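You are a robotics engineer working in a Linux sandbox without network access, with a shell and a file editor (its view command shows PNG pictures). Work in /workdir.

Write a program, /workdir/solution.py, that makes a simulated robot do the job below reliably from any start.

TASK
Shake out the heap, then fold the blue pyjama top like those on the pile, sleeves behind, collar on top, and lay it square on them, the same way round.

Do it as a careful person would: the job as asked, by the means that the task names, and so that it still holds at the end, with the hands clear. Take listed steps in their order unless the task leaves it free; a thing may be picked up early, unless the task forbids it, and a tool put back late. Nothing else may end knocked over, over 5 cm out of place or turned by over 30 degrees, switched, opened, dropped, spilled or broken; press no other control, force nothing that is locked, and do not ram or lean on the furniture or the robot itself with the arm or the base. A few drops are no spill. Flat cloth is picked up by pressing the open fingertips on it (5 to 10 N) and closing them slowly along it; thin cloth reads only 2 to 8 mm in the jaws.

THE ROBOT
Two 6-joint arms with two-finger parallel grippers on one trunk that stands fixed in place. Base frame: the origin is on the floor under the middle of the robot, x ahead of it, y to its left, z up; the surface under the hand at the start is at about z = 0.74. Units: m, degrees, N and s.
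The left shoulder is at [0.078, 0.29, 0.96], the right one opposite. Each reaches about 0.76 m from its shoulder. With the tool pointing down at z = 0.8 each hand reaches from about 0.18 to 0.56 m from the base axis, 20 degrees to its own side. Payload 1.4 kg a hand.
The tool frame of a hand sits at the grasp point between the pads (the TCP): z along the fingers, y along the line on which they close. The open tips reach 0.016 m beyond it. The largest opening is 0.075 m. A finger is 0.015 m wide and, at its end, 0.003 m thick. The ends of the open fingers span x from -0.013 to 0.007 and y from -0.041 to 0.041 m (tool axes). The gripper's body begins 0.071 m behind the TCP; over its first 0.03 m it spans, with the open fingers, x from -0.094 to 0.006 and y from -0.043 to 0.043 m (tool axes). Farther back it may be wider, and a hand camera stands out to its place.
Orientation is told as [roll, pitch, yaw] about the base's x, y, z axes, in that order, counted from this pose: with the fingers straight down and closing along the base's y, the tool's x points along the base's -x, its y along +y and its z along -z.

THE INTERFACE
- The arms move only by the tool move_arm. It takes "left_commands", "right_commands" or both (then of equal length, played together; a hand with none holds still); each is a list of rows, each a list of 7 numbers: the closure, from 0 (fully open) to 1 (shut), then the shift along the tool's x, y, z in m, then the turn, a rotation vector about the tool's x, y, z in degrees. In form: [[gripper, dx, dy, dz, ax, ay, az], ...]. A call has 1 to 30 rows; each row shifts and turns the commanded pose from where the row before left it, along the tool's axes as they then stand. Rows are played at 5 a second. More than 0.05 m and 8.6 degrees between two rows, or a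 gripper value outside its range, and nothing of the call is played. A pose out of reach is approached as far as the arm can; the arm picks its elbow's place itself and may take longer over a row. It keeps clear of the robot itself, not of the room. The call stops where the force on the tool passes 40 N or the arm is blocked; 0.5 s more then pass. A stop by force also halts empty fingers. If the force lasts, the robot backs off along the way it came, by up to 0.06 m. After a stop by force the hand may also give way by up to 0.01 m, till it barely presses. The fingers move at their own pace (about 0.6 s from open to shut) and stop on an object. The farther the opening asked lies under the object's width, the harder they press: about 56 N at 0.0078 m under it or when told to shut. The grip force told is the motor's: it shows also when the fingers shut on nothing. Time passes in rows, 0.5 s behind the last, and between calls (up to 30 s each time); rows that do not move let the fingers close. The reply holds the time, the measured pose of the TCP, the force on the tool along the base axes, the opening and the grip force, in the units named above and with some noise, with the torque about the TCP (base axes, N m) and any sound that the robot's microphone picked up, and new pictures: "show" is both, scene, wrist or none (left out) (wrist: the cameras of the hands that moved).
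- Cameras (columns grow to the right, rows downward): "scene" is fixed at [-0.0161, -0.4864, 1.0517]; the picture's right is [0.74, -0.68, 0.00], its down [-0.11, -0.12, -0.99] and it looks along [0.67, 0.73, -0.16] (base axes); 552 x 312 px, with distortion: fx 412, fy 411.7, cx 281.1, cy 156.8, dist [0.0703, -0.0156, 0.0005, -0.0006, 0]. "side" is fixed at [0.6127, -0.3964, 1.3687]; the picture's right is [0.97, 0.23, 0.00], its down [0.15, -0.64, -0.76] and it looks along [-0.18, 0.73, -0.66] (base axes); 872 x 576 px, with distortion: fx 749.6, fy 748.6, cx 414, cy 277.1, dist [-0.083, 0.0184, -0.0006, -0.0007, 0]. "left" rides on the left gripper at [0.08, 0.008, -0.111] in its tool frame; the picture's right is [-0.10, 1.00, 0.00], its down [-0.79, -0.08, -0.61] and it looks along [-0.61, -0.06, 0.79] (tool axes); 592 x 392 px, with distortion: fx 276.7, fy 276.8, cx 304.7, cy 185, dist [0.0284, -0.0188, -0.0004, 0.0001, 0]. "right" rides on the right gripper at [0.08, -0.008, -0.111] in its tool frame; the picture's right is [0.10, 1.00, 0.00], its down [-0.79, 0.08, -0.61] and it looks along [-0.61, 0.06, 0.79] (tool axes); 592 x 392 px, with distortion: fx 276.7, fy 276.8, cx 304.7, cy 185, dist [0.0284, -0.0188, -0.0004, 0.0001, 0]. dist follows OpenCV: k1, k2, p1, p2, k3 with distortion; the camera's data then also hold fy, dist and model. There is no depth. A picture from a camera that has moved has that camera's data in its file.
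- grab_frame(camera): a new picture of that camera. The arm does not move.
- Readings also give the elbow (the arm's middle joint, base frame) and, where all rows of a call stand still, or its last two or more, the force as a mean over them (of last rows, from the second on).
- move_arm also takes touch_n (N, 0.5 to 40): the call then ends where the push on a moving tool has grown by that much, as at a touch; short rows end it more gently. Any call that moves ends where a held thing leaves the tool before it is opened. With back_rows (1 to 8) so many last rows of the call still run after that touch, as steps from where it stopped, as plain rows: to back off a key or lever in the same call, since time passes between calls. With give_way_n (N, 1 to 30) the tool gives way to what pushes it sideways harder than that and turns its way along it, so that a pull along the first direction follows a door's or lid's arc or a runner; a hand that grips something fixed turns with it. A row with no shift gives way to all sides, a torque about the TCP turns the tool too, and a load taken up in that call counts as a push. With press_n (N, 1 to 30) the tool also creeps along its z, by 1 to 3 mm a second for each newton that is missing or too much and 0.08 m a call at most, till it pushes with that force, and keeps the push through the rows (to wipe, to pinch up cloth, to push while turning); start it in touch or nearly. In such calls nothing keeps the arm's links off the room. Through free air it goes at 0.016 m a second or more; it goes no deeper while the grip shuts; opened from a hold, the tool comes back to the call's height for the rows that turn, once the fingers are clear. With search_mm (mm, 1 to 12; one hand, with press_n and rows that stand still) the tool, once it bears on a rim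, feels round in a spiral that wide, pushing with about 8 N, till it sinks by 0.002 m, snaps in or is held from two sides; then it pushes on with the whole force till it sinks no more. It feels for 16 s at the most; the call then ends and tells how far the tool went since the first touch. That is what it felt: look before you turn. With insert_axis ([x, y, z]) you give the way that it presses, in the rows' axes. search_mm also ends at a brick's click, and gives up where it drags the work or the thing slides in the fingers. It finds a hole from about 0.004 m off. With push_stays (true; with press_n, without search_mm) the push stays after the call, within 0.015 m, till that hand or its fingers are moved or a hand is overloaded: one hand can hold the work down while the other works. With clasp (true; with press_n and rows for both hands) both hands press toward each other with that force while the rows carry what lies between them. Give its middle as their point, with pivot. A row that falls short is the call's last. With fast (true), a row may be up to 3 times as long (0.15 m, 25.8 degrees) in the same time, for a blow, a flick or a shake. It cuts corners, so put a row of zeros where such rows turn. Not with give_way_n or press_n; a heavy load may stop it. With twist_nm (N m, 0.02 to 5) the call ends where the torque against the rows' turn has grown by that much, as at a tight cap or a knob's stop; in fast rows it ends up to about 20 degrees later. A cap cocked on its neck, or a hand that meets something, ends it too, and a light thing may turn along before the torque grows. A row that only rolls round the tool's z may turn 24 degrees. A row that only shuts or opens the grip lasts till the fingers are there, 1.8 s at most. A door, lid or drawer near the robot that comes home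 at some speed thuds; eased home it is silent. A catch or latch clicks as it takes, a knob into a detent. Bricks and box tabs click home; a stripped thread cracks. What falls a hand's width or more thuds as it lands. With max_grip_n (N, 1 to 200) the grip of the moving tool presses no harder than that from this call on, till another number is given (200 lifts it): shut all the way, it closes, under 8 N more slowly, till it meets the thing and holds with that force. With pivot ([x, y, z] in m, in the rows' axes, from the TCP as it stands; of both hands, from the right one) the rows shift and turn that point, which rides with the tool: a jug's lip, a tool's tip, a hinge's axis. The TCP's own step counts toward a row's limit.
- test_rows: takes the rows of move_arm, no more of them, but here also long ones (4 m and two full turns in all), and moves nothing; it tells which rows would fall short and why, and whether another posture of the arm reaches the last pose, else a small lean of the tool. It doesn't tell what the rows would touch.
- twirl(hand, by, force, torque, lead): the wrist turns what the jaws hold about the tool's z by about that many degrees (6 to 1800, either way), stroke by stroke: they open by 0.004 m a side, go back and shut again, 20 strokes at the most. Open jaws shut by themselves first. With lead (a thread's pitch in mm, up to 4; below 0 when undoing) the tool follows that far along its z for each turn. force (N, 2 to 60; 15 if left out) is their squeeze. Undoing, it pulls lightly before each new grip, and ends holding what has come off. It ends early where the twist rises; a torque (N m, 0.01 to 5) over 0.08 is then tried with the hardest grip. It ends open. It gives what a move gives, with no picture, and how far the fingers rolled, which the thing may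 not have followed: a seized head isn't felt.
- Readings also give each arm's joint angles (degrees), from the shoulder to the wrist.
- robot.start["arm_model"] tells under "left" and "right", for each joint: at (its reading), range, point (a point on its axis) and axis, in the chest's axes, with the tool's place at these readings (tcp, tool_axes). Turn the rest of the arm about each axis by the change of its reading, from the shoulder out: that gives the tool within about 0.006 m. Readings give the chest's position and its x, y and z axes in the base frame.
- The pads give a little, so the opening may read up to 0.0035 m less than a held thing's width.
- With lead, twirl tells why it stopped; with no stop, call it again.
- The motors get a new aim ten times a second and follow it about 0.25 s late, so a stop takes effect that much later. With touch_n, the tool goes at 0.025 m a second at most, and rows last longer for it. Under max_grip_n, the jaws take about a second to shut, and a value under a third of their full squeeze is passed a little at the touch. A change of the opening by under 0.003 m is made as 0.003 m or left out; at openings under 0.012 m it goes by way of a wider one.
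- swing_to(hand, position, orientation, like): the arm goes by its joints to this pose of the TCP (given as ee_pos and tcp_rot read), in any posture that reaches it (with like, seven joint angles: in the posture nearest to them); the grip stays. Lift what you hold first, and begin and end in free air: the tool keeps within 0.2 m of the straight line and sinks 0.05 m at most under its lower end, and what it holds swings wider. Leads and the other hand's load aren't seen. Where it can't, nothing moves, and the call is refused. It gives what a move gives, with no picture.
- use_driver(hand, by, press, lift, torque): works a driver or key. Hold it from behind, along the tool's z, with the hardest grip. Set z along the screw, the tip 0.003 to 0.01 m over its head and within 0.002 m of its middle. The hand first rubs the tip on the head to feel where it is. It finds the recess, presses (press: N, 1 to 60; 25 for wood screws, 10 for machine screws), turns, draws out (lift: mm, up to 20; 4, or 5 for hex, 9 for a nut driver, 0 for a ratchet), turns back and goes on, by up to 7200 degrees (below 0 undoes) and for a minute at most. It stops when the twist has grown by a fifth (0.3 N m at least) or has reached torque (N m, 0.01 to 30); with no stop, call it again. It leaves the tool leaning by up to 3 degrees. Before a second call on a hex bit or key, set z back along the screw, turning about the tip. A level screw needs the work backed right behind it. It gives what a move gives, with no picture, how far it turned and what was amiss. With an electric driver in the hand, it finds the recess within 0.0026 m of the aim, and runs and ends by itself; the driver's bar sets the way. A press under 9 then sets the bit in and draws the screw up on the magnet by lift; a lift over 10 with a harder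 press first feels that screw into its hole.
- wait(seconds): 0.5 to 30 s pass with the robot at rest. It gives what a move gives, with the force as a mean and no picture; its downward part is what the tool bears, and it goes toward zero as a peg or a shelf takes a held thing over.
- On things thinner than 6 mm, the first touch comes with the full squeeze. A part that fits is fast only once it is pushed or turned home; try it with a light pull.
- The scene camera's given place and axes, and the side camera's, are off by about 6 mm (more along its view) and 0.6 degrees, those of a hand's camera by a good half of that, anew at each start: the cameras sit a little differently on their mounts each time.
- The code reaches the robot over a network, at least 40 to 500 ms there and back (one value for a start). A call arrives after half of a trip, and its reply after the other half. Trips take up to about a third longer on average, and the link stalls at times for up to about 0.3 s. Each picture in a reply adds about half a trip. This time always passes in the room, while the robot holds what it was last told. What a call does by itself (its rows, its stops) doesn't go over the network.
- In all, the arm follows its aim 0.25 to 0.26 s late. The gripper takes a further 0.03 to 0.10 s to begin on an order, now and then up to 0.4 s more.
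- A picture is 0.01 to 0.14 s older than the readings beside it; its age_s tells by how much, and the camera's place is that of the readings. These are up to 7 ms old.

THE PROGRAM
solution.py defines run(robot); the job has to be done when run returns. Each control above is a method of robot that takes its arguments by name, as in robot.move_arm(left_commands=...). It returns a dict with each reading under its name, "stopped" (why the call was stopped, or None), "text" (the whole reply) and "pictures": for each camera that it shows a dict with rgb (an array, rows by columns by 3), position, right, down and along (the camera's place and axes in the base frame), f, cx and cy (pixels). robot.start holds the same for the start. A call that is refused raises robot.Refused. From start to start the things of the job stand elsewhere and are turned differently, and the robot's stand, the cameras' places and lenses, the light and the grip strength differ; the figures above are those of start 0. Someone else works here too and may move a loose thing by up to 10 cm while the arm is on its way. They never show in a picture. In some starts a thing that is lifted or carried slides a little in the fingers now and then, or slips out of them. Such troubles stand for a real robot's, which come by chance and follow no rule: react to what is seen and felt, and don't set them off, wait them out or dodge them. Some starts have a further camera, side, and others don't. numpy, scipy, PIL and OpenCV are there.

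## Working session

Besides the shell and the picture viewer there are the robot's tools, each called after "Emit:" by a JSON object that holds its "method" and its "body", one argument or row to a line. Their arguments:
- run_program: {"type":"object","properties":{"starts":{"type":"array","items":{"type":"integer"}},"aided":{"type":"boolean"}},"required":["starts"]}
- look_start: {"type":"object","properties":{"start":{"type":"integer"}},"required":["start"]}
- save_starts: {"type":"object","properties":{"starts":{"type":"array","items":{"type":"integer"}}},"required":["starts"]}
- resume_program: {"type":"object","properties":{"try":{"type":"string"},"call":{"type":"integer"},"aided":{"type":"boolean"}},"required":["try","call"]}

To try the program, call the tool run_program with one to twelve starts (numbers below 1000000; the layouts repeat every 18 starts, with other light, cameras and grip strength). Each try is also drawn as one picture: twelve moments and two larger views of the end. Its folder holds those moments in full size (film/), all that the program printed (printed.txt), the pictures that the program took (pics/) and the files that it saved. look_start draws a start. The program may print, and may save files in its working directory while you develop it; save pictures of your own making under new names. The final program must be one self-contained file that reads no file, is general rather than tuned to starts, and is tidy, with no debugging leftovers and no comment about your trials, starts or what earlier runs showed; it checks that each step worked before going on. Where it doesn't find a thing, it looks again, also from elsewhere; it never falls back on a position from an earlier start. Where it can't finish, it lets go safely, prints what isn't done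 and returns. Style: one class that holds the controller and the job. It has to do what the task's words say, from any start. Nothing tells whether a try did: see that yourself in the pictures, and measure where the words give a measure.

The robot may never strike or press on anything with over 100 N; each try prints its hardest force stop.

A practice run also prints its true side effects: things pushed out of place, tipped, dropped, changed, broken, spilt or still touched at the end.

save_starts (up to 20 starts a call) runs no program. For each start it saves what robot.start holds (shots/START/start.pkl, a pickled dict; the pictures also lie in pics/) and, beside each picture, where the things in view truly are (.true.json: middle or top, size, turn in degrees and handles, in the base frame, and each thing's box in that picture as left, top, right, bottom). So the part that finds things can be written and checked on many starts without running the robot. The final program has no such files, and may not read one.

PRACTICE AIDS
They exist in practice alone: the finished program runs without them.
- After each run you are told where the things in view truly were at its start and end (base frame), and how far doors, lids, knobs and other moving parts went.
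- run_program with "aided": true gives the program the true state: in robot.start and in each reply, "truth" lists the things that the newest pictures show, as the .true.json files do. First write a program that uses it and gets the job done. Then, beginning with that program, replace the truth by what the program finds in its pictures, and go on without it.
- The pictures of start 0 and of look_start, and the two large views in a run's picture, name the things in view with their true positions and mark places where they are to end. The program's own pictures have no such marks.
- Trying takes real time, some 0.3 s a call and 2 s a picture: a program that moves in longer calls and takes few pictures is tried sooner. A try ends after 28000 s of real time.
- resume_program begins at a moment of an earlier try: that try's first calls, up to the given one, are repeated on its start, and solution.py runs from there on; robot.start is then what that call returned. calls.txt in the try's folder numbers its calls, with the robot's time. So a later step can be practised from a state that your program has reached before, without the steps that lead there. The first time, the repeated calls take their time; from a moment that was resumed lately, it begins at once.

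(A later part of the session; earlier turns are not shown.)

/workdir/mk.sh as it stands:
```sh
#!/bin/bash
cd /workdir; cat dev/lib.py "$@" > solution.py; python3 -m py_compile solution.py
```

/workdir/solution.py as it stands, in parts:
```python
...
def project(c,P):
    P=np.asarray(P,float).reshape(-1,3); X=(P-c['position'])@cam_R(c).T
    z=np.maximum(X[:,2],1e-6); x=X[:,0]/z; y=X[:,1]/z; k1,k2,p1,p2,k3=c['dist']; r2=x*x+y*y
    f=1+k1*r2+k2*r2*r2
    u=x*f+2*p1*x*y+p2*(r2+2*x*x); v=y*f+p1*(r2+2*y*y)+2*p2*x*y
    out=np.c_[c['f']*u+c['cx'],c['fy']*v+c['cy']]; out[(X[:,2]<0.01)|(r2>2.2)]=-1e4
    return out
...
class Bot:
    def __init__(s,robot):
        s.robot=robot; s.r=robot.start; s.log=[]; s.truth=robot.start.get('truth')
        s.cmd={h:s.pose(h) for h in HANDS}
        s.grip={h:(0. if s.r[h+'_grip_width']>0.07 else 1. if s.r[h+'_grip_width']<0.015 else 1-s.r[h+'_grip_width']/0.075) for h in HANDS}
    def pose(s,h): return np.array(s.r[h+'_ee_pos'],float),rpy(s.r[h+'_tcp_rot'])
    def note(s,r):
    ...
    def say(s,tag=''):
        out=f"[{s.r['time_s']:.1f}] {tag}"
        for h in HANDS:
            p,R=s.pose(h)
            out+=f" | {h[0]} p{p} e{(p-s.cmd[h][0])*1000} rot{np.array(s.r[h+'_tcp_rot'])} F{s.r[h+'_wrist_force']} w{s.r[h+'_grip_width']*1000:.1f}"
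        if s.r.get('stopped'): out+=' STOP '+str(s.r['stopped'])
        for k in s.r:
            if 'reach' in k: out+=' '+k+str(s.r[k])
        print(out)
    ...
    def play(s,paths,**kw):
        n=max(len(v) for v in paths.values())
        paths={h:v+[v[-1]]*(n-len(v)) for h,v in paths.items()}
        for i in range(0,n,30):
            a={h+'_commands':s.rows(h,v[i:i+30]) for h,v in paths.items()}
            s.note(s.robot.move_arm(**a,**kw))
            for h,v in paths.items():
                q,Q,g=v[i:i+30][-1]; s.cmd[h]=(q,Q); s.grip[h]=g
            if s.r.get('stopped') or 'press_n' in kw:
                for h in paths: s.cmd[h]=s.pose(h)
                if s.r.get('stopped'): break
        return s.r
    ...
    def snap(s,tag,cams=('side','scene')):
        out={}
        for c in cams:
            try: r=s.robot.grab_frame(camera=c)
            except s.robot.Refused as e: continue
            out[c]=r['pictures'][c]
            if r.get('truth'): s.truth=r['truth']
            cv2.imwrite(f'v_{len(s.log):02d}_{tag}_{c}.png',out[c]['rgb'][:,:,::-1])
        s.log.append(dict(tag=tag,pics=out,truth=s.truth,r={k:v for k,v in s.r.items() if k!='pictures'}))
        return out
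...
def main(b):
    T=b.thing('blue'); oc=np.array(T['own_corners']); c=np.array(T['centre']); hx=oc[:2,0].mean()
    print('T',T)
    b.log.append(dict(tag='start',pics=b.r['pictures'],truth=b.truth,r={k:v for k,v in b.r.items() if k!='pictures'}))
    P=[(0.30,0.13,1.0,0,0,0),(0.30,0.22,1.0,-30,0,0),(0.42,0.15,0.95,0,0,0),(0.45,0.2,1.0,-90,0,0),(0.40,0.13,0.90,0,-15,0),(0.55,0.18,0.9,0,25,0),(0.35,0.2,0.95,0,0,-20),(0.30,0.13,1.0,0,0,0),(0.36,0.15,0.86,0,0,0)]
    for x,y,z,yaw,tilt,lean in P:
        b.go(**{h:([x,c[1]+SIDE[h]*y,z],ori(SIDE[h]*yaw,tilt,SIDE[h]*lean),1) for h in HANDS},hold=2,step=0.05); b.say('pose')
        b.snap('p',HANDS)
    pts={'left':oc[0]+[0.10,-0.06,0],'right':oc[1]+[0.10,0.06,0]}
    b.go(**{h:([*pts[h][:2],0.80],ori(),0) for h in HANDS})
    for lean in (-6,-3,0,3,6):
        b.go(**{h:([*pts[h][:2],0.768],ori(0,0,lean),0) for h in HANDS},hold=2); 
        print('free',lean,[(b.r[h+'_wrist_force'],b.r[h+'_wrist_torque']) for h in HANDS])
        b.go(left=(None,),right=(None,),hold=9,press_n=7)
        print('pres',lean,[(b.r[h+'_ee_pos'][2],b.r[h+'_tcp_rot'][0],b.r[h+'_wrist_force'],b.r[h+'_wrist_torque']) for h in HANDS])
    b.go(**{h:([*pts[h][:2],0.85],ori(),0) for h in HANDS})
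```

View /workdir/tmp/a.png

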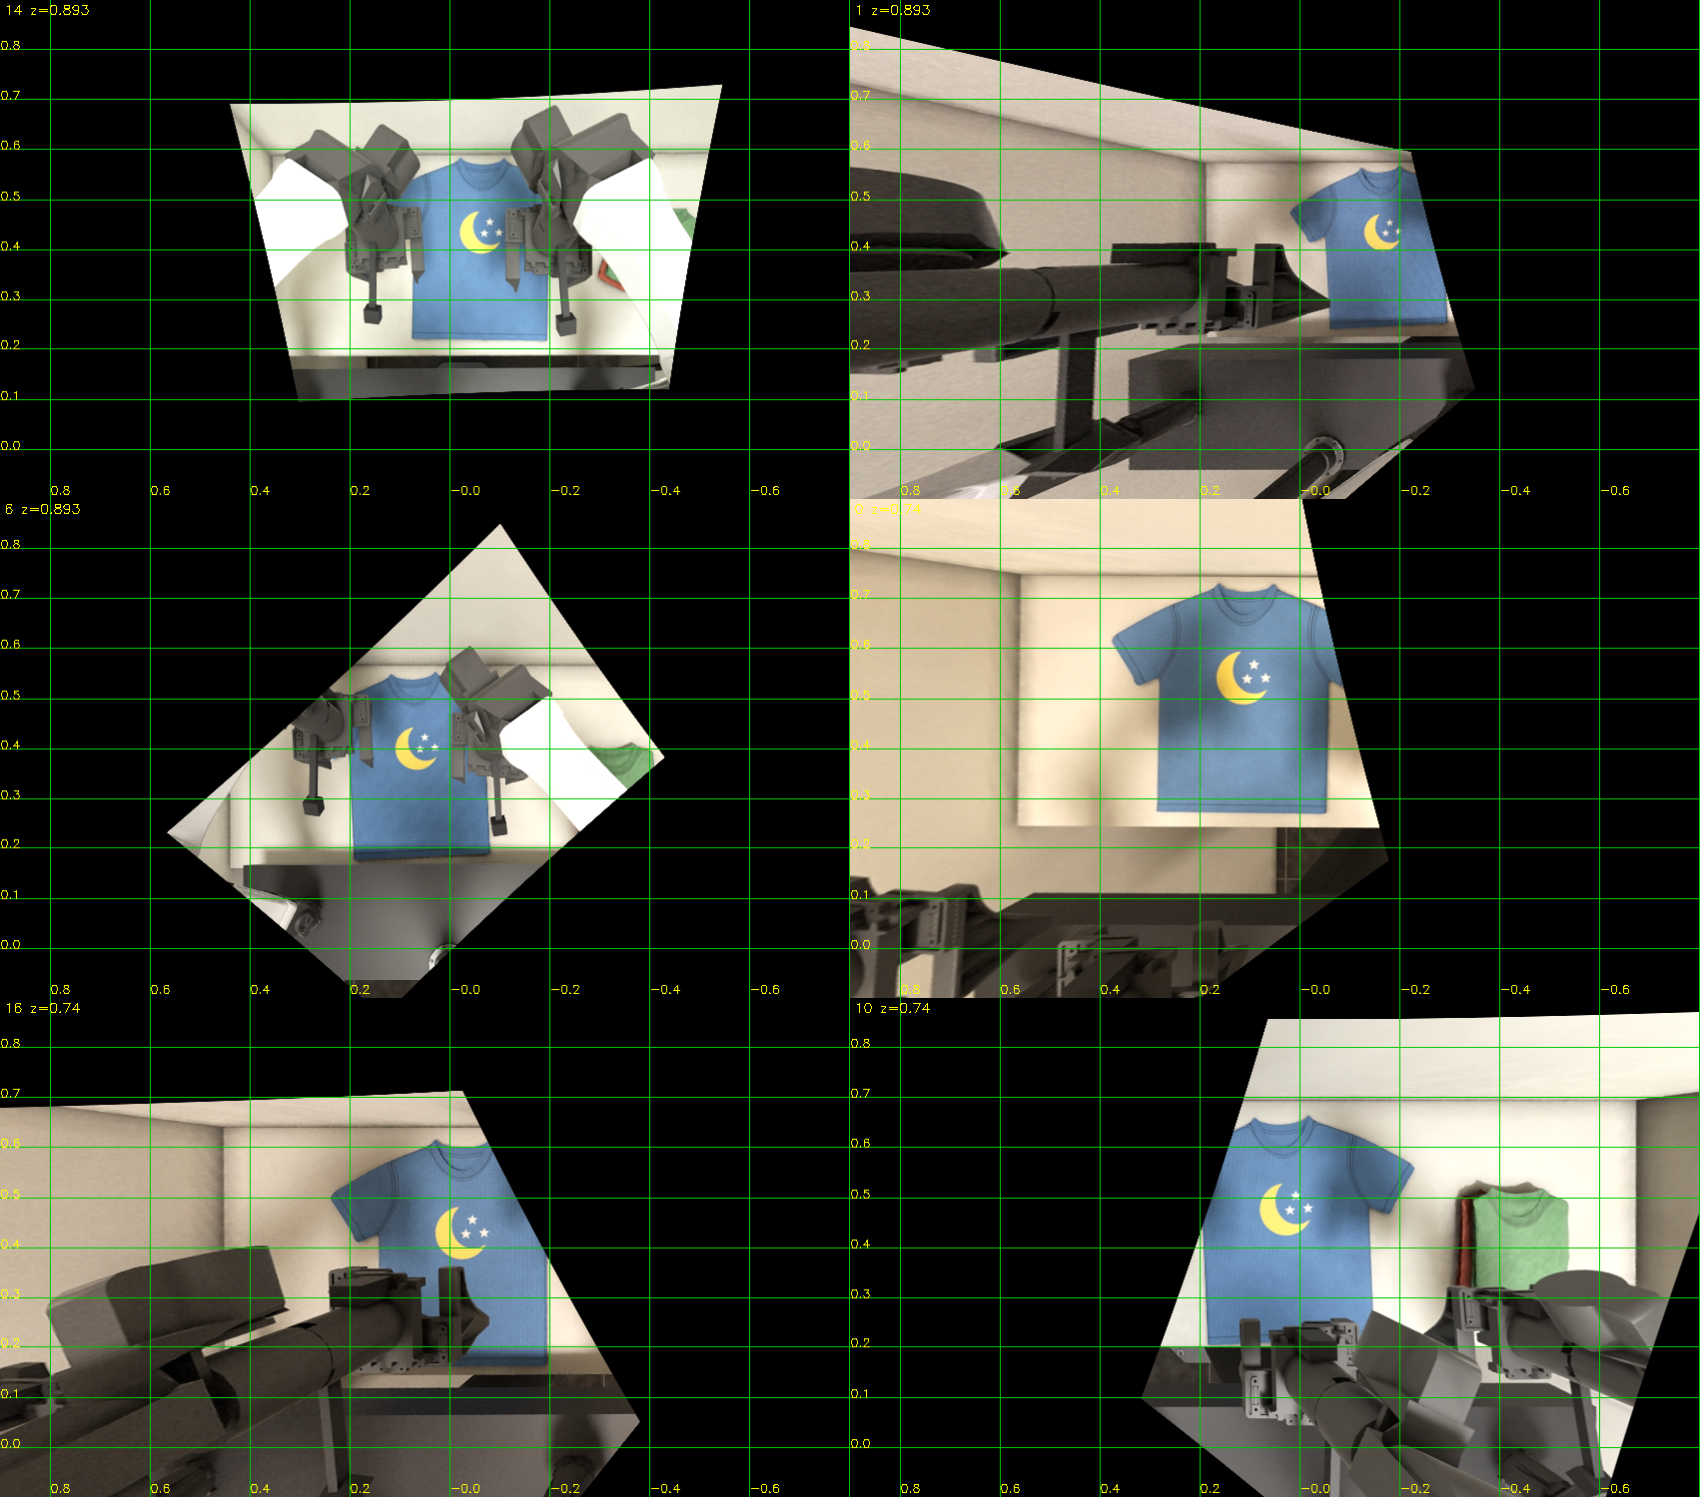

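```bash
cd /workdir; cat > dev/lib.py <<'E'
import time, pickle
import numpy as np, cv2
from scipy.spatial.transform import Rotation as Rot
from scipy.spatial import cKDTree
from scipy.optimize import least_squares
from scipy.ndimage import gaussian_filter1d
np.set_printoptions(precision=3,suppress=True,linewidth=160)
HANDS=('left','right')
SIDE={'left':1,'right':-1}
R0=np.diag([-1.,1,-1])
TABLE=0.74
def rpy(a): return Rot.from_euler('xyz',a,degrees=True).as_matrix()@R0
def to_rpy(R): return Rot.from_matrix(R@R0).as_euler('xyz',degrees=True)
def ori(yaw=0,tilt=0,lean=0):
    a=np.stack(np.broadcast_arrays(yaw,lean,np.negative(tilt)),-1).astype(float)
    return (Rot.from_euler('ZXY',a.reshape(-1,3),degrees=True).as_matrix()@R0).reshape(a.shape[:-1]+(3,3))
def angles(R):
    y,l,t=Rot.from_matrix(R@R0).as_euler('ZXY',degrees=True); return np.array([y,-t,l])
def dot(a,b): return (a*b).sum(-1)
def ik(hand,p,R):
    base=np.array([0.06,0.3*SIDE[hand],0.96]); z=R[...,2]; x=R[...,0]
    P5=p-0.1663*z-0.044*x-base
    a=np.arctan2(P5[...,1],P5[...,0]); e=np.stack([np.cos(a),np.sin(a),0*a],-1); n=np.stack([-np.sin(a),np.cos(a),0*a],-1)
    b=np.arcsin(np.clip(dot(z,n),-1,1)); u=z-dot(z,n)[...,None]*n; u=u/(np.linalg.norm(u,axis=-1,keepdims=True)+1e-12)
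    W=P5-0.074*u; r=dot(W,e)-0.02; h=W[...,2]; d=np.hypot(r,h); L1,L2=0.264,0.2522
    bend=np.arccos(np.clip((d*d-L1*L1-L2*L2)/(2*L1*L2),-1,1))
    q2=np.arctan2(r,h)-np.arctan2(L2*np.sin(bend),L1+L2*np.cos(bend)); q3=bend+np.radians(13.76)
    q4=(np.arctan2(dot(u,e),u[...,2])-q2-q3+np.pi)%(2*np.pi)-np.pi
    v=np.cross(n,u); q6=np.arctan2(dot(np.cross(v,x),z),dot(v,x))
    S=base+0.02*e; E=S+L1*(e*np.sin(q2)[...,None]+np.cos(q2)[...,None]*[0,0,1])
    return np.degrees(np.stack([a,q2,q3,q4,b,q6],-1)),L1+L2-d,(S,E,W+base,P5+base)
def margin(hand,p,R):
    q,sp,_=ik(hand,p,R)
    return np.min([sp*500,q[...,1]+88,118-q[...,1],175-q[...,2],88-abs(q[...,3]),88-abs(q[...,4]),118-abs(q[...,5])],axis=0)
BALLS=np.array([[x,y,z,0.008] for x in(-0.09,0.002) for y in(-0.042,0.042) for z in(-0.074,-0.1)]+[[-0.044,0,-0.125,0.037],[-0.044,0,-0.17,0.045],[0.08,0,-0.111,0.02],[0.04,0,-0.125,0.012],[0,0,-0.03,0.02]])
def balls(hand,p,R):
    S,E,W,P5=ik(hand,p,R)[2]
    P=np.concatenate([p[...,None,:]+np.einsum('...ij,kj->...ki',R,BALLS[:,:3]),np.stack([W,(W+P5)/2]+[E+(W-E)*t for t in(0,.25,.5,.75)]+[S+(E-S)*t for t in(.25,.5,.75)],-2)],-2)
    return P,np.r_[BALLS[:,3],[0.05]*2,[0.045]*7]
def clearance(hand,p,R,wall):
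    P,r=balls(hand,p,R)
    d=np.maximum(abs(P-[0.04,0,0.83])-[0.12,0.41,0.03],0); slab=np.linalg.norm(d,axis=-1)
    return (np.minimum(np.minimum(slab,wall-P[...,0]),P[...,2]-TABLE)-r).min(-1)
def gap(pl,Rl,pr,Rr):
    A,a=balls('left',pl,Rl); B,b=balls('right',pr,Rr)
    return (np.linalg.norm(A[:,None]-B[None],axis=-1)-a[:,None]-b[None]).min()
TILT,LEAN=np.meshgrid(np.arange(-48,61,4.),np.arange(-68,69,4.),indexing='ij')
def pose_cost(hand,p,yaw,wall):
    R=ori(yaw,TILT,LEAN); P=np.broadcast_to(p,R.shape[:-1])
    return 30*np.maximum(5-margin(hand,P,R),0)**2+30*np.maximum((0.015-clearance(hand,P,R,wall))*700,0)**2
def steer(hand,P,yaw,want,weight,first,wall):
    n=len(P); want=np.broadcast_to(want,(n,2)); weight=np.broadcast_to(weight,(n,2))
    acc=[1e3*((TILT-first[0])**2+(LEAN-first[1])**2)]
    def near(a):
        b=np.pad(a,1,constant_values=np.inf); H,W=a.shape
        return np.array([b[1+i:1+i+H,1+j:1+j+W]+3*(i*i+j*j) for i in(-1,0,1) for j in(-1,0,1)])
    for i in range(n):
        acc.append(near(acc[-1]).min(0)+pose_cost(hand,P[i],yaw[i],wall)+weight[i,0]*(TILT-want[i,0])**2+weight[i,1]*(LEAN-want[i,1])**2)
    k=np.unravel_index(acc[-1].argmin(),TILT.shape); out=[]
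    for i in range(n,0,-1):
        out.append((TILT[k],LEAN[k])); m=near(acc[i-1])[:,k[0],k[1]].argmin(); k=(k[0]+m//3-1,k[1]+m%3-1)
    out=np.array([first]+out[::-1]); sm=gaussian_filter1d(out,0.8,axis=0,mode='nearest'); sm[-1]=out[-1]
    return sm[1:]
def K_of(c): return np.array([[c['f'],0,c['cx']],[0,c.get('fy',c['f']),c['cy']],[0,0,1.]])
def cam_R(c): return np.array([c['right'],c['down'],c['along']],float)
def project(c,P):
    P=np.asarray(P,float).reshape(-1,3); X=(P-c['position'])@cam_R(c).T
    z=np.maximum(X[:,2],1e-6); x=X[:,0]/z; y=X[:,1]/z; k1,k2,p1,p2,k3=c['dist']; r2=x*x+y*y
    f=1+k1*r2+k2*r2*r2
    u=x*f+2*p1*x*y+p2*(r2+2*x*x); v=y*f+p1*(r2+2*y*y)+2*p2*x*y
    out=np.c_[c['f']*u+c['cx'],c['fy']*v+c['cy']]; out[(X[:,2]<0.01)|(r2>2.2)]=-1e4
    return out
def rays(c,uv):
    n=cv2.undistortPoints(np.asarray(uv,float).reshape(-1,1,2),K_of(c),np.array(c['dist'],float)).reshape(-1,2)
    return np.c_[n,np.ones(len(n))]@cam_R(c)
def on_plane(c,uv,z):
    d=rays(c,uv); return c['position']+d*((z-c['position'][2])/d[:,2])[:,None]
def topview(c,z=0.743,box=(0.1,0.8,-0.7,0.5),res=0.002,img=None):
    xs=np.arange(box[1],box[0],-res); ys=np.arange(box[3],box[2],-res)
    X,Y=np.meshgrid(xs,ys,indexing='ij'); uv=project(c,np.c_[X.ravel(),Y.ravel(),np.full(X.size,z)]).astype(np.float32)
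    return cv2.remap(c['rgb'] if img is None else img,uv[:,0].reshape(X.shape),uv[:,1].reshape(X.shape),cv2.INTER_LINEAR)
HALF=np.array([(0,0.1675),(0.264,0.169),(0.251,0.213),(0.343,0.263),(0.414,0.142),(0.443,0.067),(0.453,0.055),(0.441,0.03),(0.438,0)])
OUT=np.vstack([HALF,HALF[-2::-1]*[1,-1]])
def edge_pts(c):
    f=cv2.GaussianBlur(c['rgb'],(0,0),0.8).astype(np.float32); k=(f[...,2]-f[...,0])/(f.sum(2)+12); blue=k>0.09; v=f.mean(2)
    m=cv2.morphologyEx(blue.astype(np.uint8),cv2.MORPH_OPEN,np.ones((3,3)))
    cs,_=cv2.findContours(m,cv2.RETR_EXTERNAL,cv2.CHAIN_APPROX_NONE)
    P=np.vstack([q[:,0] for q in cs if len(q)>40])
    ok=(~blue)&(v>0.5*np.percentile(v[~blue],85))&~cv2.dilate((k<-0.17).astype(np.uint8),np.ones((7,7))).astype(bool)
    near=cv2.dilate(ok.astype(np.uint8),np.ones((7,7)))>0; H,W=m.shape
    return P[near[P[:,1],P[:,0]]&(P[:,0]>2)&(P[:,1]>2)&(P[:,0]<W-3)&(P[:,1]<H-3)].astype(float)
def dense(poly,d=0.001):
    out=[];nn=[]
    for a,b in zip(poly,np.roll(poly,-1,0)):
        n=max(int(np.linalg.norm(b-a)/d),1); out.append(a+(b-a)*np.arange(n)[:,None]/n); t=(b-a)/np.linalg.norm(b-a); nn.append(np.tile([-t[1],t[0]],(n,1)))
    return np.vstack(out),np.vstack(nn)
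def shirt_frame(T):
    oc=np.array(T['own_corners'])[:,:2]; o=(oc[0]+oc[1])/2; u=np.array(T['neck'][:2])-o; u/=np.linalg.norm(u); return o,u,np.array([-u[1],u[0]])
def adj(c,x):
    d=dict(c); R=Rot.from_rotvec(x[:3]).as_matrix()
    for k in('right','down','along'): d[k]=R@c[k]
    d['position']=c['position']+x[3:6]; return d
def fit(c,T):
    o,u,v=shirt_frame(T); D,N=dense(o+OUT[:,:1]*u+OUT[:,1:]*v); tr=cKDTree(D); P=edge_pts(c)[::2]; x=np.zeros(6)
    def res(x):
        Q=on_plane(adj(c,x),P,0.7425)[:,:2]; d,i=tr.query(Q); return np.r_[d*np.sign(((Q-D[i])*N[i]).sum(1)),x[3:]*0.3]
    for sc in (0.03,0.01,0.004,0.002): x=least_squares(res,x,loss='cauchy',f_scale=sc,x_scale=[1,1,1,.3,.3,.3]).x
    return x,np.median(abs(res(x)[:-3])),len(P),P
def P3(xy,z): return np.array([xy[0],xy[1],z],float)
def unit(a): a=np.radians(a); return np.array([np.cos(a),np.sin(a)])
def heading(u): return np.degrees(np.arctan2(u[1],u[0]))

class Bot:
    def __init__(s,robot):
        s.robot=robot; s.r=robot.start; s.log=[]; s.truth=robot.start.get('truth'); s.C={h:np.eye(3) for h in HANDS}; s.wall=0.8
        s.sync()
        s.grip={h:(0. if s.r[h+'_grip_width']>0.07 else 1. if s.r[h+'_grip_width']<0.015 else 1-s.r[h+'_grip_width']/0.075) for h in HANDS}
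    def sync(s): s.cmd={h:s.pose(h) for h in HANDS}
    def calibrate(s):
        T=s.thing('blue'); s.wall=T['centre'][0]+0.232
        for h in HANDS:
            x=fit(s.r['pictures'][h],T)[0]; s.C[h]=Rot.from_rotvec(rpy(s.r[h+'_tcp_rot']).T@x[:3]).as_matrix()
        print('C',{h:Rot.from_matrix(s.C[h]).as_rotvec(degrees=True).round(2).tolist() for h in HANDS},'wall',s.wall); s.sync()
    def pose(s,h): return np.array(s.r[h+'_ee_pos'],float),rpy(s.r[h+'_tcp_rot'])@s.C[h]
    def note(s,r):
        s.r=r
        if r.get('truth'): s.truth=r['truth']
    def thing(s,n):
        for t in s.truth or []:
            if n in t['name']: return t
    def say(s,tag='',hands=HANDS):
        out=f"[{s.r['time_s']:.0f}] {tag}"
        for h in hands:
            p,R=s.pose(h)
            out+=f" |{h[0]} {p} e{((p-s.cmd[h][0])*1000).round()} {angles(R).round(1)} Fz{s.r[h+'_wrist_force'][2]} w{s.r[h+'_grip_width']*1000:.1f}"
        print(out)
    def rows(s,h,path):
        p,R=s.cmd[h]; R=R@s.C[h].T; out=[]
        for q,Q,g in path:
            Q=Q@s.C[h].T
            out.append([float(np.clip(g,0,1)),*map(float,R.T@(q-p)),*map(float,Rot.from_matrix(R.T@Q).as_rotvec(degrees=True))]); p,R=q,Q
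        return out
    def play(s,paths,**kw):
        n=max(len(v) for v in paths.values())
        paths={h:v+[v[-1]]*(n-len(v)) for h,v in paths.items()}
        out={h:[] for h in paths}; cur={h:(*s.cmd[h],s.grip[h]) for h in paths}; k=3 if kw.get('fast') else 1
        for i in range(n):
            m=int(np.ceil(max(max(np.linalg.norm(v[i][0]-cur[h][0])/0.049,np.degrees(Rot.from_matrix(cur[h][1].T@v[i][1]).magnitude())/8.5) for h,v in paths.items())/k+1e-9))
            for h,v in paths.items():
                p,R,g=cur[h]; q,Q,G=v[i]; rv=Rot.from_matrix(R.T@Q).as_rotvec()
                out[h]+=[(p+(q-p)*j/m,R@Rot.from_rotvec(rv*j/m).as_matrix(),g+(G-g)*j/m) for j in range(1,m+1)]; cur[h]=v[i]
        paths=out; n=len(next(iter(paths.values())))
        for h,v in paths.items():
            P=np.array([a[0] for a in v]); R=np.array([a[1]@s.C[h].T for a in v]); m=margin(h,P,R); c=clearance(h,P,R,s.wall)
            if m.min()<1 or c.min()<0.004: print(f'  WARN {h} margin {m.min():.1f}@{m.argmin()} clear {c.min():.3f}@{c.argmin()} of {n}')
        g=[gap(*(paths['left'][i][:2] if 'left' in paths else s.cmd['left']),*(paths['right'][i][:2] if 'right' in paths else s.cmd['right'])) for i in range(n)]
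        if min(g)<0.015: print(f'  WARN gap {min(g):.3f}@{np.argmin(g)} of {n}')
        for i in range(0,n,30):
            s.note(s.robot.move_arm(**{h+'_commands':s.rows(h,v[i:i+30]) for h,v in paths.items()},**kw))
            for h,v in paths.items():
                q,Q,g=v[i:i+30][-1]; s.cmd[h]=(q,Q); s.grip[h]=g
            bad=[k+str(s.r[k]) for k in s.r if 'reach' in k]
            if s.r.get('stopped') or bad: print('  STOP',s.r.get('stopped'),bad)
            for h in paths:
                if s.r.get('stopped') or bad: s.cmd[h]=s.pose(h)
                elif 'press_n' in kw: s.cmd[h]=(s.pose(h)[0]-[0,0,0.003],s.cmd[h][1])
            if s.r.get('stopped'): break
        return s.r
    def go(s,step=0.03,turn=7.,hold=0,**kw):
        way={h:kw.pop(h) for h in HANDS if h in kw}
        way={h:(w if isinstance(w,list) else [w]) for h,w in way.items() if w is not None}
        cur={h:(*s.cmd[h],s.grip[h]) for h in way}; paths={h:[] for h in way}
        for k in range(len(next(iter(way.values())))):
            tg={}; n=1
            for h in way:
                w=list(way[h][k])+[None]*2
                tg[h]=tuple(cur[h][j] if w[j] is None else (np.array(w[j],float) if j<2 else w[j]) for j in range(3))
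                n=max(n,np.linalg.norm(tg[h][0]-cur[h][0])/step,np.degrees(Rot.from_matrix(cur[h][1].T@tg[h][1]).magnitude())/turn)
            n=int(np.ceil(n-1e-6))
            for h in way:
                p,R,g=cur[h]; q,Q,G=tg[h]; rv=Rot.from_matrix(R.T@Q).as_rotvec()
                paths[h]+=[(p+(q-p)*i/n,R@Rot.from_rotvec(rv*i/n).as_matrix(),g+(G-g)*i/n) for i in range(1,n+1)]
            cur=tg
        for h in way: paths[h]+=[paths[h][-1]]*hold
        return s.play(paths,**kw)
    def follow(s,tracks,want=(0,0),weight=(0.02,0.02),end=None,grip=None,hold=0,**kw):
        "tracks[h]: rows of x,y,z,yaw"
        paths={}
        for h,t in tracks.items():
            t=np.array(t); w=np.array(np.broadcast_to(want[h] if isinstance(want,dict) else want,(len(t),2)),float); k=np.array(np.broadcast_to(weight,(len(t),2)),float)
            e=end[h] if isinstance(end,dict) else end
            if e is not None:
                for j in(0,1):
                    if e[j] is not None: w[-1,j]=e[j]; k[-1,j]=20
            a=steer(h,t[:,:3],t[:,3],w,k,angles(s.cmd[h][1])[1:],s.wall)
            g=np.linspace(s.grip[h],s.grip[h] if grip is None else grip,len(t)+1)[1:]
            paths[h]=[(t[i,:3],ori(t[i,3],*a[i]),g[i]) for i in range(len(t))]; paths[h]+=[paths[h][-1]]*hold
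        return s.play(paths,**kw)
    def track(s,way,step=0.03,turn=6.,least=1):
        cur={h:np.r_[s.cmd[h][0],angles(s.cmd[h][1])[0]] for h in way}; out={h:[] for h in way}
        for k in range(len(next(iter(way.values())))):
            n=int(np.ceil(max([least]+[max(np.linalg.norm(np.array(w[k][:3])-cur[h][:3])/step,abs(w[k][3]-cur[h][3])/turn) for h,w in way.items()])))
            for h,w in way.items(): out[h]+=list(np.linspace(cur[h],w[k],n+1)[1:]); cur[h]=np.array(w[k],float)
        return out
    def best_tilt(s,h,p,yaw,want=0):
        c=sum(pose_cost(h,p+[0,0,dz],yaw,s.wall) for dz in(0,0.04))+0.3*(TILT-want)**2; c=c[:,17]; return TILT[c.argmin(),0]
    def approach(s,spots,opening=0.06,z=TABLE,tilt=None):
        "spots[h]=(xy,yaw): tips go over xy"
        s.spot={}
        for h,(xy,yaw) in spots.items():
            t=s.best_tilt(h,P3(xy,z+0.016),yaw) if tilt is None else tilt; R=ori(yaw,t); s.spot[h]=(P3(xy,z+0.002)-0.016*R[:,2],R,t,yaw)
        tr=s.track({h:[np.r_[v[0]+[0,0,0.05],v[3]]] for h,v in s.spot.items()},least=int(max(abs(angles(s.cmd[h][1])[1:]-[v[2],0]).max() for h,v in s.spot.items())/4+2),step=0.04)
        s.follow(tr,end={h:(v[2],0) for h,v in s.spot.items()},grip=1-opening/0.075)
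    def pinch(s,spots,opening=0.06,force=7,z=TABLE,tilt=None,snap=None,nrows=5):
        s.approach(spots,opening,z,tilt)
        s.go(**{h:(v[0]+[0,0,0.012],v[1]) for h,v in s.spot.items()},hold=2,step=0.02)
        for h in spots: s.cmd[h]=s.pose(h)
        s.go(**{h:(v[0]+[0,0,0.006]-0.012*v[1][:,2]*[1,1,0],v[1]) for h,v in s.spot.items()},hold=1)
        s.go(**{h:(None,) for h in spots},hold=5,press_n=force)
        print('   torque',{h[0]:(round(float(s.pose(h)[1][:,0]@s.r[h+'_wrist_torque']),2),s.r[h+'_wrist_force'][2],(s.pose(h)[0]-s.spot[h][0]).round(3).tolist(),angles(s.pose(h)[1]).round(1).tolist()) for h in spots})
        if snap: s.snap(snap+'0',tuple(spots))
        s.play({h:[(*s.cmd[h],g) for g in np.linspace(s.grip[h],1,nrows+1)[1:]]+[(*s.cmd[h],1)] for h in spots},press_n=force)
        s.say('pinched',tuple(spots))
        if snap: s.snap(snap+'1',tuple(spots))
        return {h:s.r[h+'_grip_width'] for h in spots}
    def snap(s,tag,cams=('side','scene')):
        out={}
        for c in cams:
            try: r=s.robot.grab_frame(camera=c)
            except s.robot.Refused as e: continue
            if c not in r['pictures']: continue
            out[c]=r['pictures'][c]
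            if r.get('truth'): s.truth=r['truth']
            cv2.imwrite(f'v_{len(s.log):02d}_{tag}_{c}.png',out[c]['rgb'][:,:,::-1])
        s.log.append(dict(tag=tag,pics=out,truth=s.truth,C=s.C,r={k:v for k,v in s.r.items() if k!='pictures'}))
        return out
    def save(s): pickle.dump(s.log,open('log.pkl','wb'))
def run(robot):
    b=Bot(robot); t=time.time()
    try: main(b)
    finally: b.save(); print('real',round(time.time()-t))
E
cat > tools/dry.py <<'E'
import sys,pickle,json,glob,importlib.util,os,numpy as np
from scipy.spatial.transform import Rotation as Rot
sp=importlib.util.spec_from_file_location('sol','/workdir/solution.py'); S=importlib.util.module_from_spec(sp); sp.loader.exec_module(S)
R0=np.diag([-1.,1,-1])
class Fake:
    class Refused(Exception): pass
    def __init__(s,n):
        s.start=pickle.load(open(f'/workdir/shots/{n}/start.pkl','rb')); th={}
        for f in glob.glob(f'/workdir/shots/{n if n else 18}/pics/*.true.json'):
            for t in json.load(open(f))['things']: th[t['name']]=t
        s.start['truth']=list(th.values()); s.r=dict(s.start); s.dry=True
        s.p={h:(np.array(s.r[h+'_ee_pos']),S.rpy(s.r[h+'_tcp_rot'])) for h in S.HANDS}
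    def move_arm(s,**k):
        s.r=dict(s.r); s.r['pictures']={}
        for h in S.HANDS:
            rows=k.get(h+'_commands') or []; p,R=s.p[h]; assert len(rows)<=30
            for r in rows:
                m=3 if k.get('fast') else 1
                assert np.linalg.norm(r[1:4])<=0.05*m and np.linalg.norm(r[4:])<=8.6*m,r
                p=p+R@r[1:4]; R=R@Rot.from_rotvec(r[4:],degrees=True).as_matrix(); s.r[h+'_grip_width']=max(0.075*(1-r[0]),0.004)
            s.p[h]=(p,R); s.r[h+'_ee_pos']=p.tolist(); s.r[h+'_tcp_rot']=S.to_rpy(R).tolist()
        s.r['time_s']+=0.9+0.2*max(len(k.get(h+'_commands') or []) for h in S.HANDS); return s.r
    def grab_frame(s,camera): s.r['pictures']={}; return s.r
    def wait(s,seconds): return s.r
os.chdir('/workdir/tmp')
for n in sys.argv[1:]:
    print('=====',n); S.run(Fake(int(n)))
E
cat > dev/e3.py <<'E'
F=0.0945
def line(M,al,L,z):
    d=unit(al)*L/2
    return {'left':np.r_[M+d,z,al],'right':np.r_[M-d,z,al]}
def line_track(keys,L,step=0.025):
    out={h:[] for h in HANDS}
    for a,b_ in zip(keys,keys[1:]):
        a=np.array(a);b_=np.array(b_); n=int(np.ceil(max(np.linalg.norm(a[:3]-b_[:3])/step,abs(a[3]-b_[3])/5)))
        for k in np.linspace(a,b_,n+1)[1:]:
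            for h,v in line(k[:2],k[3],L,k[2]).items(): out[h].append(v)
    return out
def held(b):
    pl,pr=b.cmd['left'][0],b.cmd['right'][0]
    return np.r_[(pl+pr)/2,heading(pl-pr)],np.linalg.norm((pl-pr)[:2])
def release(b,hands,out):
    b.go(**{h:(None,None,0.45) for h in hands},hold=2)
    b.follow(b.track({h:[np.r_[b.cmd[h][0]+[*out*0.015,0.03],angles(b.cmd[h][1])[0]],np.r_[b.cmd[h][0]+[*out*0.015,0.10],angles(b.cmd[h][1])[0]]] for h in hands},step=0.015),want={h:angles(b.cmd[h][1])[1:] for h in hands})
def both_pinch(b,spots,tag):
    for i in range(3):
        w=b.pinch(spots,snap=tag)
        spots={h:v for h,v in spots.items() if w[h]<0.001}
        if not spots: return True
        b.go(**{h:(b.cmd[h][0]+[0,0,0.03],None,0.2) for h in spots})
    return False
def park(b,y=0.0):
    b.follow(b.track({'left':[[0.36,y+0.30,0.98,30]],'right':[[0.36,y-0.25,0.98,30]]},step=0.04),grip=1)
def main(b):
    b.calibrate(); T=b.thing('blue'); o,u,v=shirt_frame(T); al=heading(u); dry=hasattr(b.robot,'dry')
    if not both_pinch(b,{'left':(o+0.395*u+F*v,al),'right':(o+0.025*u+F*v,al)},'pinchA'): return
    k,L=held(b); xa=min(b.wall-0.045,0.61); ym=0.09; x1=xa-0.36
    b.follow(line_track([k,k+[0,0,0.05,0],[0.45,k[1],0.98,45],[0.5,ym,1.135,90]],L),want={'left':(20,0),'right':(0,0)}); b.say('hung')
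    b.snap('hung',('side','scene','left','right'))
    k,L=held(b)
    b.follow(line_track([k,[xa,ym,1.125,90],[xa,ym,1.10,90],[x1+0.10,ym,0.85,90]],L),want={'left':(12,-20),'right':(0,-20)}); b.snap('half',('side',))
    k,L=held(b)
    b.follow(line_track([k,[x1+0.02,ym,0.775,90],[x1-0.01,ym,0.765,90]],L,0.015),want={'left':(12,-20),'right':(0,-20)}); b.say('laid'); b.snap('laid',('side','left','right'))
    release(b,HANDS,np.array([-1.,0])); park(b,ym); b.snap('fold1',('side','scene','left','right'))
    T=b.thing('blue'); print(T)
    A=np.array(T['own_corners'][1][:2]); N=np.array(T['neck'][:2]); al=heading(N-A)-np.degrees(np.arctan2(0.1665,0.435)); u=unit(al); v=unit(al+90); o=N-0.435*u
    if dry: al=90; u=unit(al); v=unit(al+90); o=np.array([x1+F,ym-0.21])
    if not both_pinch(b,{'left':(o+0.395*u-F*v,al),'right':(o+0.025*u-F*v,al)},'pinchB'): return
    k,L=held(b); w=np.r_[v,0,0]; up=np.array([0,0,1.,0])
    b.follow(line_track([k,k+0.01*w+0.05*up,k+0.06*w+0.13*up,k+0.15*w+0.185*up],L,0.02),want={'left':(12,0),'right':(0,0)}); b.say('up'); b.snap('up',('side','scene','left','right'))
    k2,L=held(b)
    b.follow(line_track([k2,k+0.15*w+0.165*up,k+0.01*w+0.025*up,k-0.03*w+0.012*up],L,0.015),want={'left':(12,20),'right':(0,20)}); b.say('laid'); b.snap('laid',('side','left','right'))
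    release(b,HANDS,-v); park(b,ym); b.snap('fold2',('side','scene','left','right'))
    T=b.thing('blue'); print(T); N=np.array(T['neck'][:2])
    if dry: N=o+0.435*u-0.03*v
    c=N-0.208*u
    b.follow(b.track({'left':[[0.3,0.42,0.98,0]]}))
    b.pinch({'right':(c,al-90)},snap='pinchC',opening=0.074)
    b.follow(b.track({'right':[np.r_[c,0.86,al-90]]},step=0.015)); b.snap('mid',('side','scene'))
    b.follow(b.track({'right':[np.r_[c,1.01,al-90]]},step=0.015)); b.say('hang'); b.snap('hang',('side','scene','right'))
    b.follow(b.track({'right':[np.r_[c+0.1*u,1.01,al-90],np.r_[c+0.1*u,0.98,al-90],np.r_[c-0.12*u,0.775,al-90]]},step=0.015),want=(0,24)); b.snap('down',('side','scene'))
    release(b,('right',),-u); park(b,ym); b.snap('end',('side','scene','left','right'))
E
./mk.sh dev/e3.py; python3 tools/dry.py 14 4 16 2>&1 | cut -c1-220 | grep -v "^{"; python3 - <<'E'
import pickle,glob
for f in sorted(glob.glob('/workdir/shots/*/start.pkl'),key=lambda f:int(f.split('/')[-2])):
    d=pickle.load(open(f,'rb')); s=int(f.split('/')[-2]); print(s,s%18,d['pictures']['scene']['position'].round(2),d['pictures']['side']['position'].round(2),end=' ; ')
E
```

```text
===== 14
C {'left': [-0.94, -1.42, -4.17], 'right': [0.18, -0.23, -0.27]} wall 0.701
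  WARN gap 0.009@11 of 12
  WARN gap 0.009@0 of 4
  WARN gap 0.006@0 of 2
  WARN gap 0.006@0 of 6
   torque {'l': (0.01, -1.0, [-0.008, 0.0, 0.006], [-1.3, 44.0, 0.0]), 'r': (0.01, -0.4, [0.001, -0.0, 0.006], [-1.3, -4.0, 0.0])}
  WARN gap 0.006@0 of 6
[10] pinched |l [0.615 0.021 0.76 ] e[0. 0. 3.] [-1.3 44.   0. ] Fz-1.0 w4.0 |r [0.267 0.028 0.764] e[0. 0. 3.] [-1.3 -4.   0. ] Fz-0.4 w4.0
[16] hung |l [0.5   0.264 1.138] e[0. 0. 3.] [ 90.  24. -32.] Fz-1.0 w4.0 |r [ 0.5   -0.084  1.138] e[ 0. -0.  3.] [ 90.  12. -36.] Fz-0.4 w4.0
[24] laid |l [0.24  0.264 0.768] e[0. 0. 3.] [90. 12. -8.] Fz-1.0 w4.0 |r [ 0.24  -0.084  0.768] e[ 0. -0.  3.] [90. -0. -8.] Fz-0.4 w4.0
   torque {'l': (0.01, -1.0, [0.0, 0.0, 0.006], [90.0, -0.0, 0.0]), 'r': (0.02, -0.4, [0.0, 0.0, 0.006], [90.0, 0.0, 0.0])}
[41] pinched |l [0.439 0.275 0.764] e[0. 0. 3.] [90. -0.  0.] Fz-1.0 w4.0 |r [ 0.439 -0.095  0.764] e[0. 0. 3.] [90.  0.  0.] Fz-0.4 w4.0
[45] up |l [0.289 0.275 0.949] e[0. 0. 3.] [90. 12. -0.] Fz-1.0 w4.0 |r [ 0.289 -0.095  0.949] e[0. 0. 3.] [90.  0.  0.] Fz-0.4 w4.0
[50] laid |l [0.469 0.275 0.776] e[0. 0. 3.] [90. 12. 20.] Fz-1.0 w4.0 |r [ 0.469 -0.095  0.776] e[-0.  0.  3.] [90. -0. 12.] Fz-0.4 w4.0
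   torque {'r': (0.01, -0.4, [-0.002, 0.0, 0.006], [-0.0, 8.0, 0.0])}
[68] pinched |r [0.371 0.107 0.764] e[0. 0. 3.] [-0.  8.  0.] Fz-0.4 w4.0
[73] hang |l [0.3   0.42  0.983] e[0. 0. 3.] [-0.  4.  4.] Fz-1.0 w4.0 |r [0.375 0.107 1.013] e[0. 0. 3.] [ 0. 16. 20.] Fz-0.4 w4.0
real 2
===== 4
C {'left': [0.34, -1.11, -2.7], 'right': [1.18, -1.17, -2.77]} wall 0.683
  WARN gap -0.005@9 of 10
  WARN gap -0.002@0 of 4
  WARN gap 0.004@0 of 2
  WARN gap 0.004@0 of 6
   torque {'l': (0.01, -0.5, [-0.006, 0.0, 0.006], [-1.3, 32.0, 0.0]), 'r': (-0.0, 0.2, [0.002, -0.0, 0.006], [-1.3, -12.0, 0.0])}
  WARN gap 0.004@0 of 6
[10] pinched |l [0.602 0.059 0.762] e[0. 0. 3.] [-1.3 32.   0. ] Fz-0.5 w4.0 |r [0.252 0.066 0.764] e[0. 0. 3.] [ -1.3 -12.    0. ] Fz0.2 w4.0
  WARN right margin 1.0@21 clear 0.029@0 of 22
  WARN gap 0.009@0 of 22
[15] hung |l [0.5   0.265 1.138] e[ 0. -0.  3.] [ 90.  24. -32.] Fz-0.5 w4.0 |r [ 0.5   -0.085  1.138] e[0. 0. 3.] [ 90.  12. -36.] Fz0.2 w4.0
  WARN right margin -2.4@4 clear 0.074@5 of 21
[24] laid |l [0.24  0.265 0.768] e[ 0. -0.  3.] [90. 12. -8.] Fz-0.5 w4.0 |r [ 0.24  -0.085  0.768] e[0. 0. 3.] [90. -0. -8.] Fz0.2 w4.0
   torque {'l': (0.01, -0.5, [0.0, 0.0, 0.006], [90.0, 0.0, 0.0]), 'r': (0.0, 0.2, [0.0, 0.0, 0.006], [90.0, -0.0, -0.0])}
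[41] pinched |l [0.439 0.275 0.764] e[0. 0. 3.] [90.  0.  0.] Fz-0.5 w4.0 |r [ 0.439 -0.095  0.764] e[0. 0. 3.] [90. -0. -0.] Fz0.2 w4.0
[45] up |l [0.289 0.275 0.949] e[0. 0. 3.] [90. 12. -0.] Fz-0.5 w4.0 |r [ 0.289 -0.095  0.949] e[ 0. -0.  3.] [90. -0. -0.] Fz0.2 w4.0
[49] laid |l [0.469 0.275 0.776] e[0. 0. 3.] [90. 12. 20.] Fz-0.5 w4.0 |r [ 0.469 -0.095  0.776] e[0. 0. 3.] [90. -0. 12.] Fz0.2 w4.0
  WARN right margin -0.4@7 clear 0.053@0 of 8
   torque {'r': (-0.01, 0.2, [-0.002, 0.0, 0.006], [-0.0, 8.0, 0.0])}
[68] pinched |r [0.371 0.107 0.764] e[0. 0. 3.] [-0.  8.  0.] Fz0.2 w4.0
[73] hang |l [0.3   0.42  0.983] e[ 0. -0.  3.] [0. 4. 4.] Fz-0.5 w4.0 |r [0.375 0.107 1.013] e[0. 0. 3.] [-0. 16. 20.] Fz0.2 w4.0
real 2
===== 16
C {'left': [-2.08, 0.53, 1.56], 'right': [0.18, -1.94, 1.4]} wall 0.635
  WARN gap 0.005@8 of 9
  WARN gap 0.010@0 of 4
  WARN gap 0.013@0 of 2
  WARN gap 0.013@0 of 6
   torque {'l': (-0.02, -0.6, [-0.006, 0.0, 0.006], [-0.2, 28.0, 0.0]), 'r': (-0.02, -0.2, [0.006, -0.0, 0.006], [-0.2, -28.0, 0.0])}
  WARN gap 0.014@0 of 6
[10] pinched |l [0.554 0.064 0.762] e[0. 0. 3.] [-0.2 28.   0. ] Fz-0.6 w4.0 |r [0.21  0.065 0.762] e[0. 0. 3.] [ -0.2 -28.    0. ] Fz-0.2 w4.0
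  WARN gap 0.009@1 of 23
[15] hung |l [0.5   0.262 1.138] e[0. 0. 3.] [ 90.  24. -32.] Fz-0.6 w4.0 |r [ 0.5   -0.082  1.138] e[0. 0. 3.] [ 90.  24. -32.] Fz-0.2 w4.0
[23] laid |l [0.22  0.262 0.768] e[0. 0. 3.] [90. 12.  4.] Fz-0.6 w4.0 |r [ 0.22  -0.082  0.768] e[0. 0. 3.] [90. -0.  4.] Fz-0.2 w4.0
   torque {'l': (-0.0, -0.6, [0.0, 0.0, 0.006], [90.0, -0.0, -0.0]), 'r': (-0.01, -0.2, [0.0, 0.0, 0.006], [90.0, 0.0, 0.0])}
[41] pinched |l [0.419 0.275 0.764] e[0. 0. 3.] [90. -0. -0.] Fz-0.6 w4.0 |r [ 0.419 -0.095  0.764] e[0. 0. 3.] [90.  0.  0.] Fz-0.2 w4.0
[44] up |l [0.269 0.275 0.949] e[0. 0. 3.] [90. 12.  0.] Fz-0.6 w4.0 |r [ 0.269 -0.095  0.949] e[0. 0. 3.] [90.  0.  0.] Fz-0.2 w4.0
[49] laid |l [0.449 0.275 0.776] e[0. 0. 3.] [90. 12. 20.] Fz-0.6 w4.0 |r [ 0.449 -0.095  0.776] e[0. 0. 3.] [90.  0. 16.] Fz-0.2 w4.0
   torque {'r': (-0.02, -0.2, [-0.001, 0.0, 0.006], [0.0, 4.0, 0.0])}
[68] pinched |r [0.353 0.107 0.764] e[0. 0. 3.] [0. 4. 0.] Fz-0.2 w4.0
[73] hang |l [0.3   0.42  0.983] e[0. 0. 3.] [-0.  4.  4.] Fz-0.6 w4.0 |r [0.355 0.107 1.013] e[0. 0. 3.] [-0. 16. 16.] Fz-0.2 w4.0
real 2
0 0 [-0.02 -0.49  1.05] [ 0.61 -0.4   1.37] ; 1 1 [ 0.15 -0.06  1.56] [ 0.41 -0.53  1.25] ; 2 2 [ 0.14 -0.59  1.03] [ 0.58 -0.36  1.39] ; 3 3 [0.18 0.12 1.57] [ 0.45 -0.47  1.3 ] ; 4 4 [-0.01 -0.63  1.06] [ 0.56 -0.46  1.41] ; 5 5 [-0.11 -0.54  1.08] [ 0.49 -0.54  1.34] ; 6 6 [-0.01 -0.5   1.15] [ 0.2  -0.05  1.57] ; 7 7 [ 0.03 -0.61  1.04] [0.21 0.08 1.57] ; 8 8 [ 0.07 -0.6   1.03] [ 0.55 -0.43  1.36] ; 9 9 [ 0.18 -0.56  1.05] [ 0.52 -0.01  1.56] ; 10 10 [-0.03 -0.52  1.06] [0.56 0.37 1.43] ; 11 11 [-0.03 -0.48  1.02] [ 0.56 -0.49  1.28] ; 12 12 [ 0.05 -0.66  1.05] [ 0.11 -0.13  1.56] ; 13 13 [ 0.05 -0.54  1.07] [0.17 0.04 1.56] ; 14 14 [ 0.06 -0.59  1.16] [ 0.14 -0.05  1.56] ;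 15 15 [ 0.   -0.45  1.11] [0.55 0.46 1.43] ; 16 16 [-0.1  -0.59  1.02] [ 0.52 -0.5   1.33] ; 17 17 [ 0.08 -0.51  1.05] [ 0.25 -0.07  1.55] ; 18 0 [0.56 0.19 1.55] [ 0.4  -0.39  1.46] ; 19 1 [ 0.07 -0.58  1.11] [0.24 0.09 1.58] ; 20 2 [ 0.2  -0.65  1.06] [0.5  0.38 1.42] ; 21 3 [-0.02 -0.49  1.17] [0.43 0.41 1.45] ; 22 4 [-0.08 -0.54  1.08] [ 0.47 -0.51  1.36] ; 23 5 [-0.09 -0.52  1.16] [0.56 0.33 1.4 ] ; 24 6 [ 0.05 -0.54  1.18] [0.42 0.38 1.46] ; 25 7 [-0.06 -0.58  1.11] [ 0.12 -0.12  1.56] ; 1000 10 [ 0.07 -0.6   1.09] [0.48 0.35 1.44] ; 1001 11 [ 0.24 -0.1   1.54] [0.46 0.37 1.88] ; 1002 12 [ 0.02 -0.67  1.09] [ 0.19 -0.08  1.59] ; 1003 13 [ 0.05 -0.53  1.06] [0.22 0.05 1.57] ; 50000 14 [-0.01 -0.6   1.1 ] [ 0.49 -0.4   1.46] ; 50001 15 [ 0.2  -0.54  1.09] [ 0.14 -0.48  1.73] ; 50002 16 [-0.04 -0.6   1.12] [ 0.48 -0.17  1.53] ; 50003 17 [ 0.08 -0.49  1.14] [-0.01  0.45  1.34] ; 700000 16 [ 0.03 -0.67  1.04] [ 0.52 -0.45  1.4 ] ; 700001 17 [ 0.01 -0.51  1.05] [0.57 0.45 1.4 ] ; 700002 0 [ 0.12 -0.54  1.05] [ 0.6  -0.33  1.41] ; 700003 1 [0.03 0.14 1.53] [ 0.06 -0.49  1.28] ; 
```

```bash
cd /workdir; python3 - <<'E'
s=open('dev/lib.py').read()
s=s.replace("P5=p-0.1663*z","P5=p-(0.1663+TIP)*z").replace("TABLE=0.74\n","TABLE=0.74\nTIP=0.015\n")
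s=s.replace("[0,0,-0.03,0.02]])","[0,0,-0.035,0.02]])-[0,0,TIP,0]")
s=s.replace("def pose(s,h): return np.array(s.r[h+'_ee_pos'],float),rpy(s.r[h+'_tcp_rot'])@s.C[h]","def pose(s,h):\n        R=rpy(s.r[h+'_tcp_rot']); return s.r[h+'_ee_pos']+TIP*R[:,2],R@s.C[h]")
s=s.replace("p,R=s.cmd[h]; R=R@s.C[h].T; out=[]","p,R=s.cmd[h]; R=R@s.C[h].T; p=p-TIP*R[:,2]; out=[]").replace("            Q=Q@s.C[h].T\n","            Q=Q@s.C[h].T; q=q-TIP*Q[:,2]\n")
s=s.replace("/0.049,","/0.046,")
s=s.replace("P3(xy,z+0.016),yaw)","P3(xy,z),yaw)").replace("(P3(xy,z+0.002)-0.016*R[:,2],R,t,yaw)","(P3(xy,z+0.002),R,t,yaw)")
s=s.replace("v[0]+[0,0,0.006]-0.012*v[1][:,2]*[1,1,0]","v[0]+[0,0,0.004]-0.004*v[1][:,2]*[1,1,0]")
open('dev/lib.py','w').write(s)
s=open('dev/e3.py').read()
s=s.replace("0.98,45],[0.5,ym,1.135,90]","0.97,45],[0.5,ym,1.115,90]").replace("[xa,ym,1.125,90],[xa,ym,1.10,90],[x1+0.10,ym,0.85,90]","[xa,ym,1.11,90],[xa,ym,1.085,90],[x1+0.11,ym,0.845,90]").replace("ym,0.775,90],[x1-0.01,ym,0.765,90]","ym,0.762,90],[x1-0.01,ym,0.752,90]").replace("0.775,al-90","0.755,al-90").replace("1.01,al","1.0,al").replace("0.98,al","0.96,al").replace("k+0.15*w+0.185*up","k+0.15*w+0.18*up").replace("0.165*up","0.155*up")
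open('dev/e3.py','w').write(s)
E
./mk.sh dev/e3.py; python3 tools/dry.py 14 23 19 2>&1 | cut -c1-220 | grep  "WARN\|====\|Error"
```

```text
===== 14
  WARN gap 0.015@0 of 4
===== 23
  WARN left margin 0.3@8 clear 0.022@8 of 9
  WARN gap 0.000@8 of 9
  WARN gap 0.003@0 of 4
  WARN gap 0.009@0 of 2
  WARN gap 0.009@0 of 6
  WARN gap 0.009@0 of 6
  WARN left margin -4.0@4 clear 0.008@5 of 22
  WARN left margin -0.6@6 clear 0.075@6 of 21
===== 19
  WARN gap 0.012@8 of 9
```

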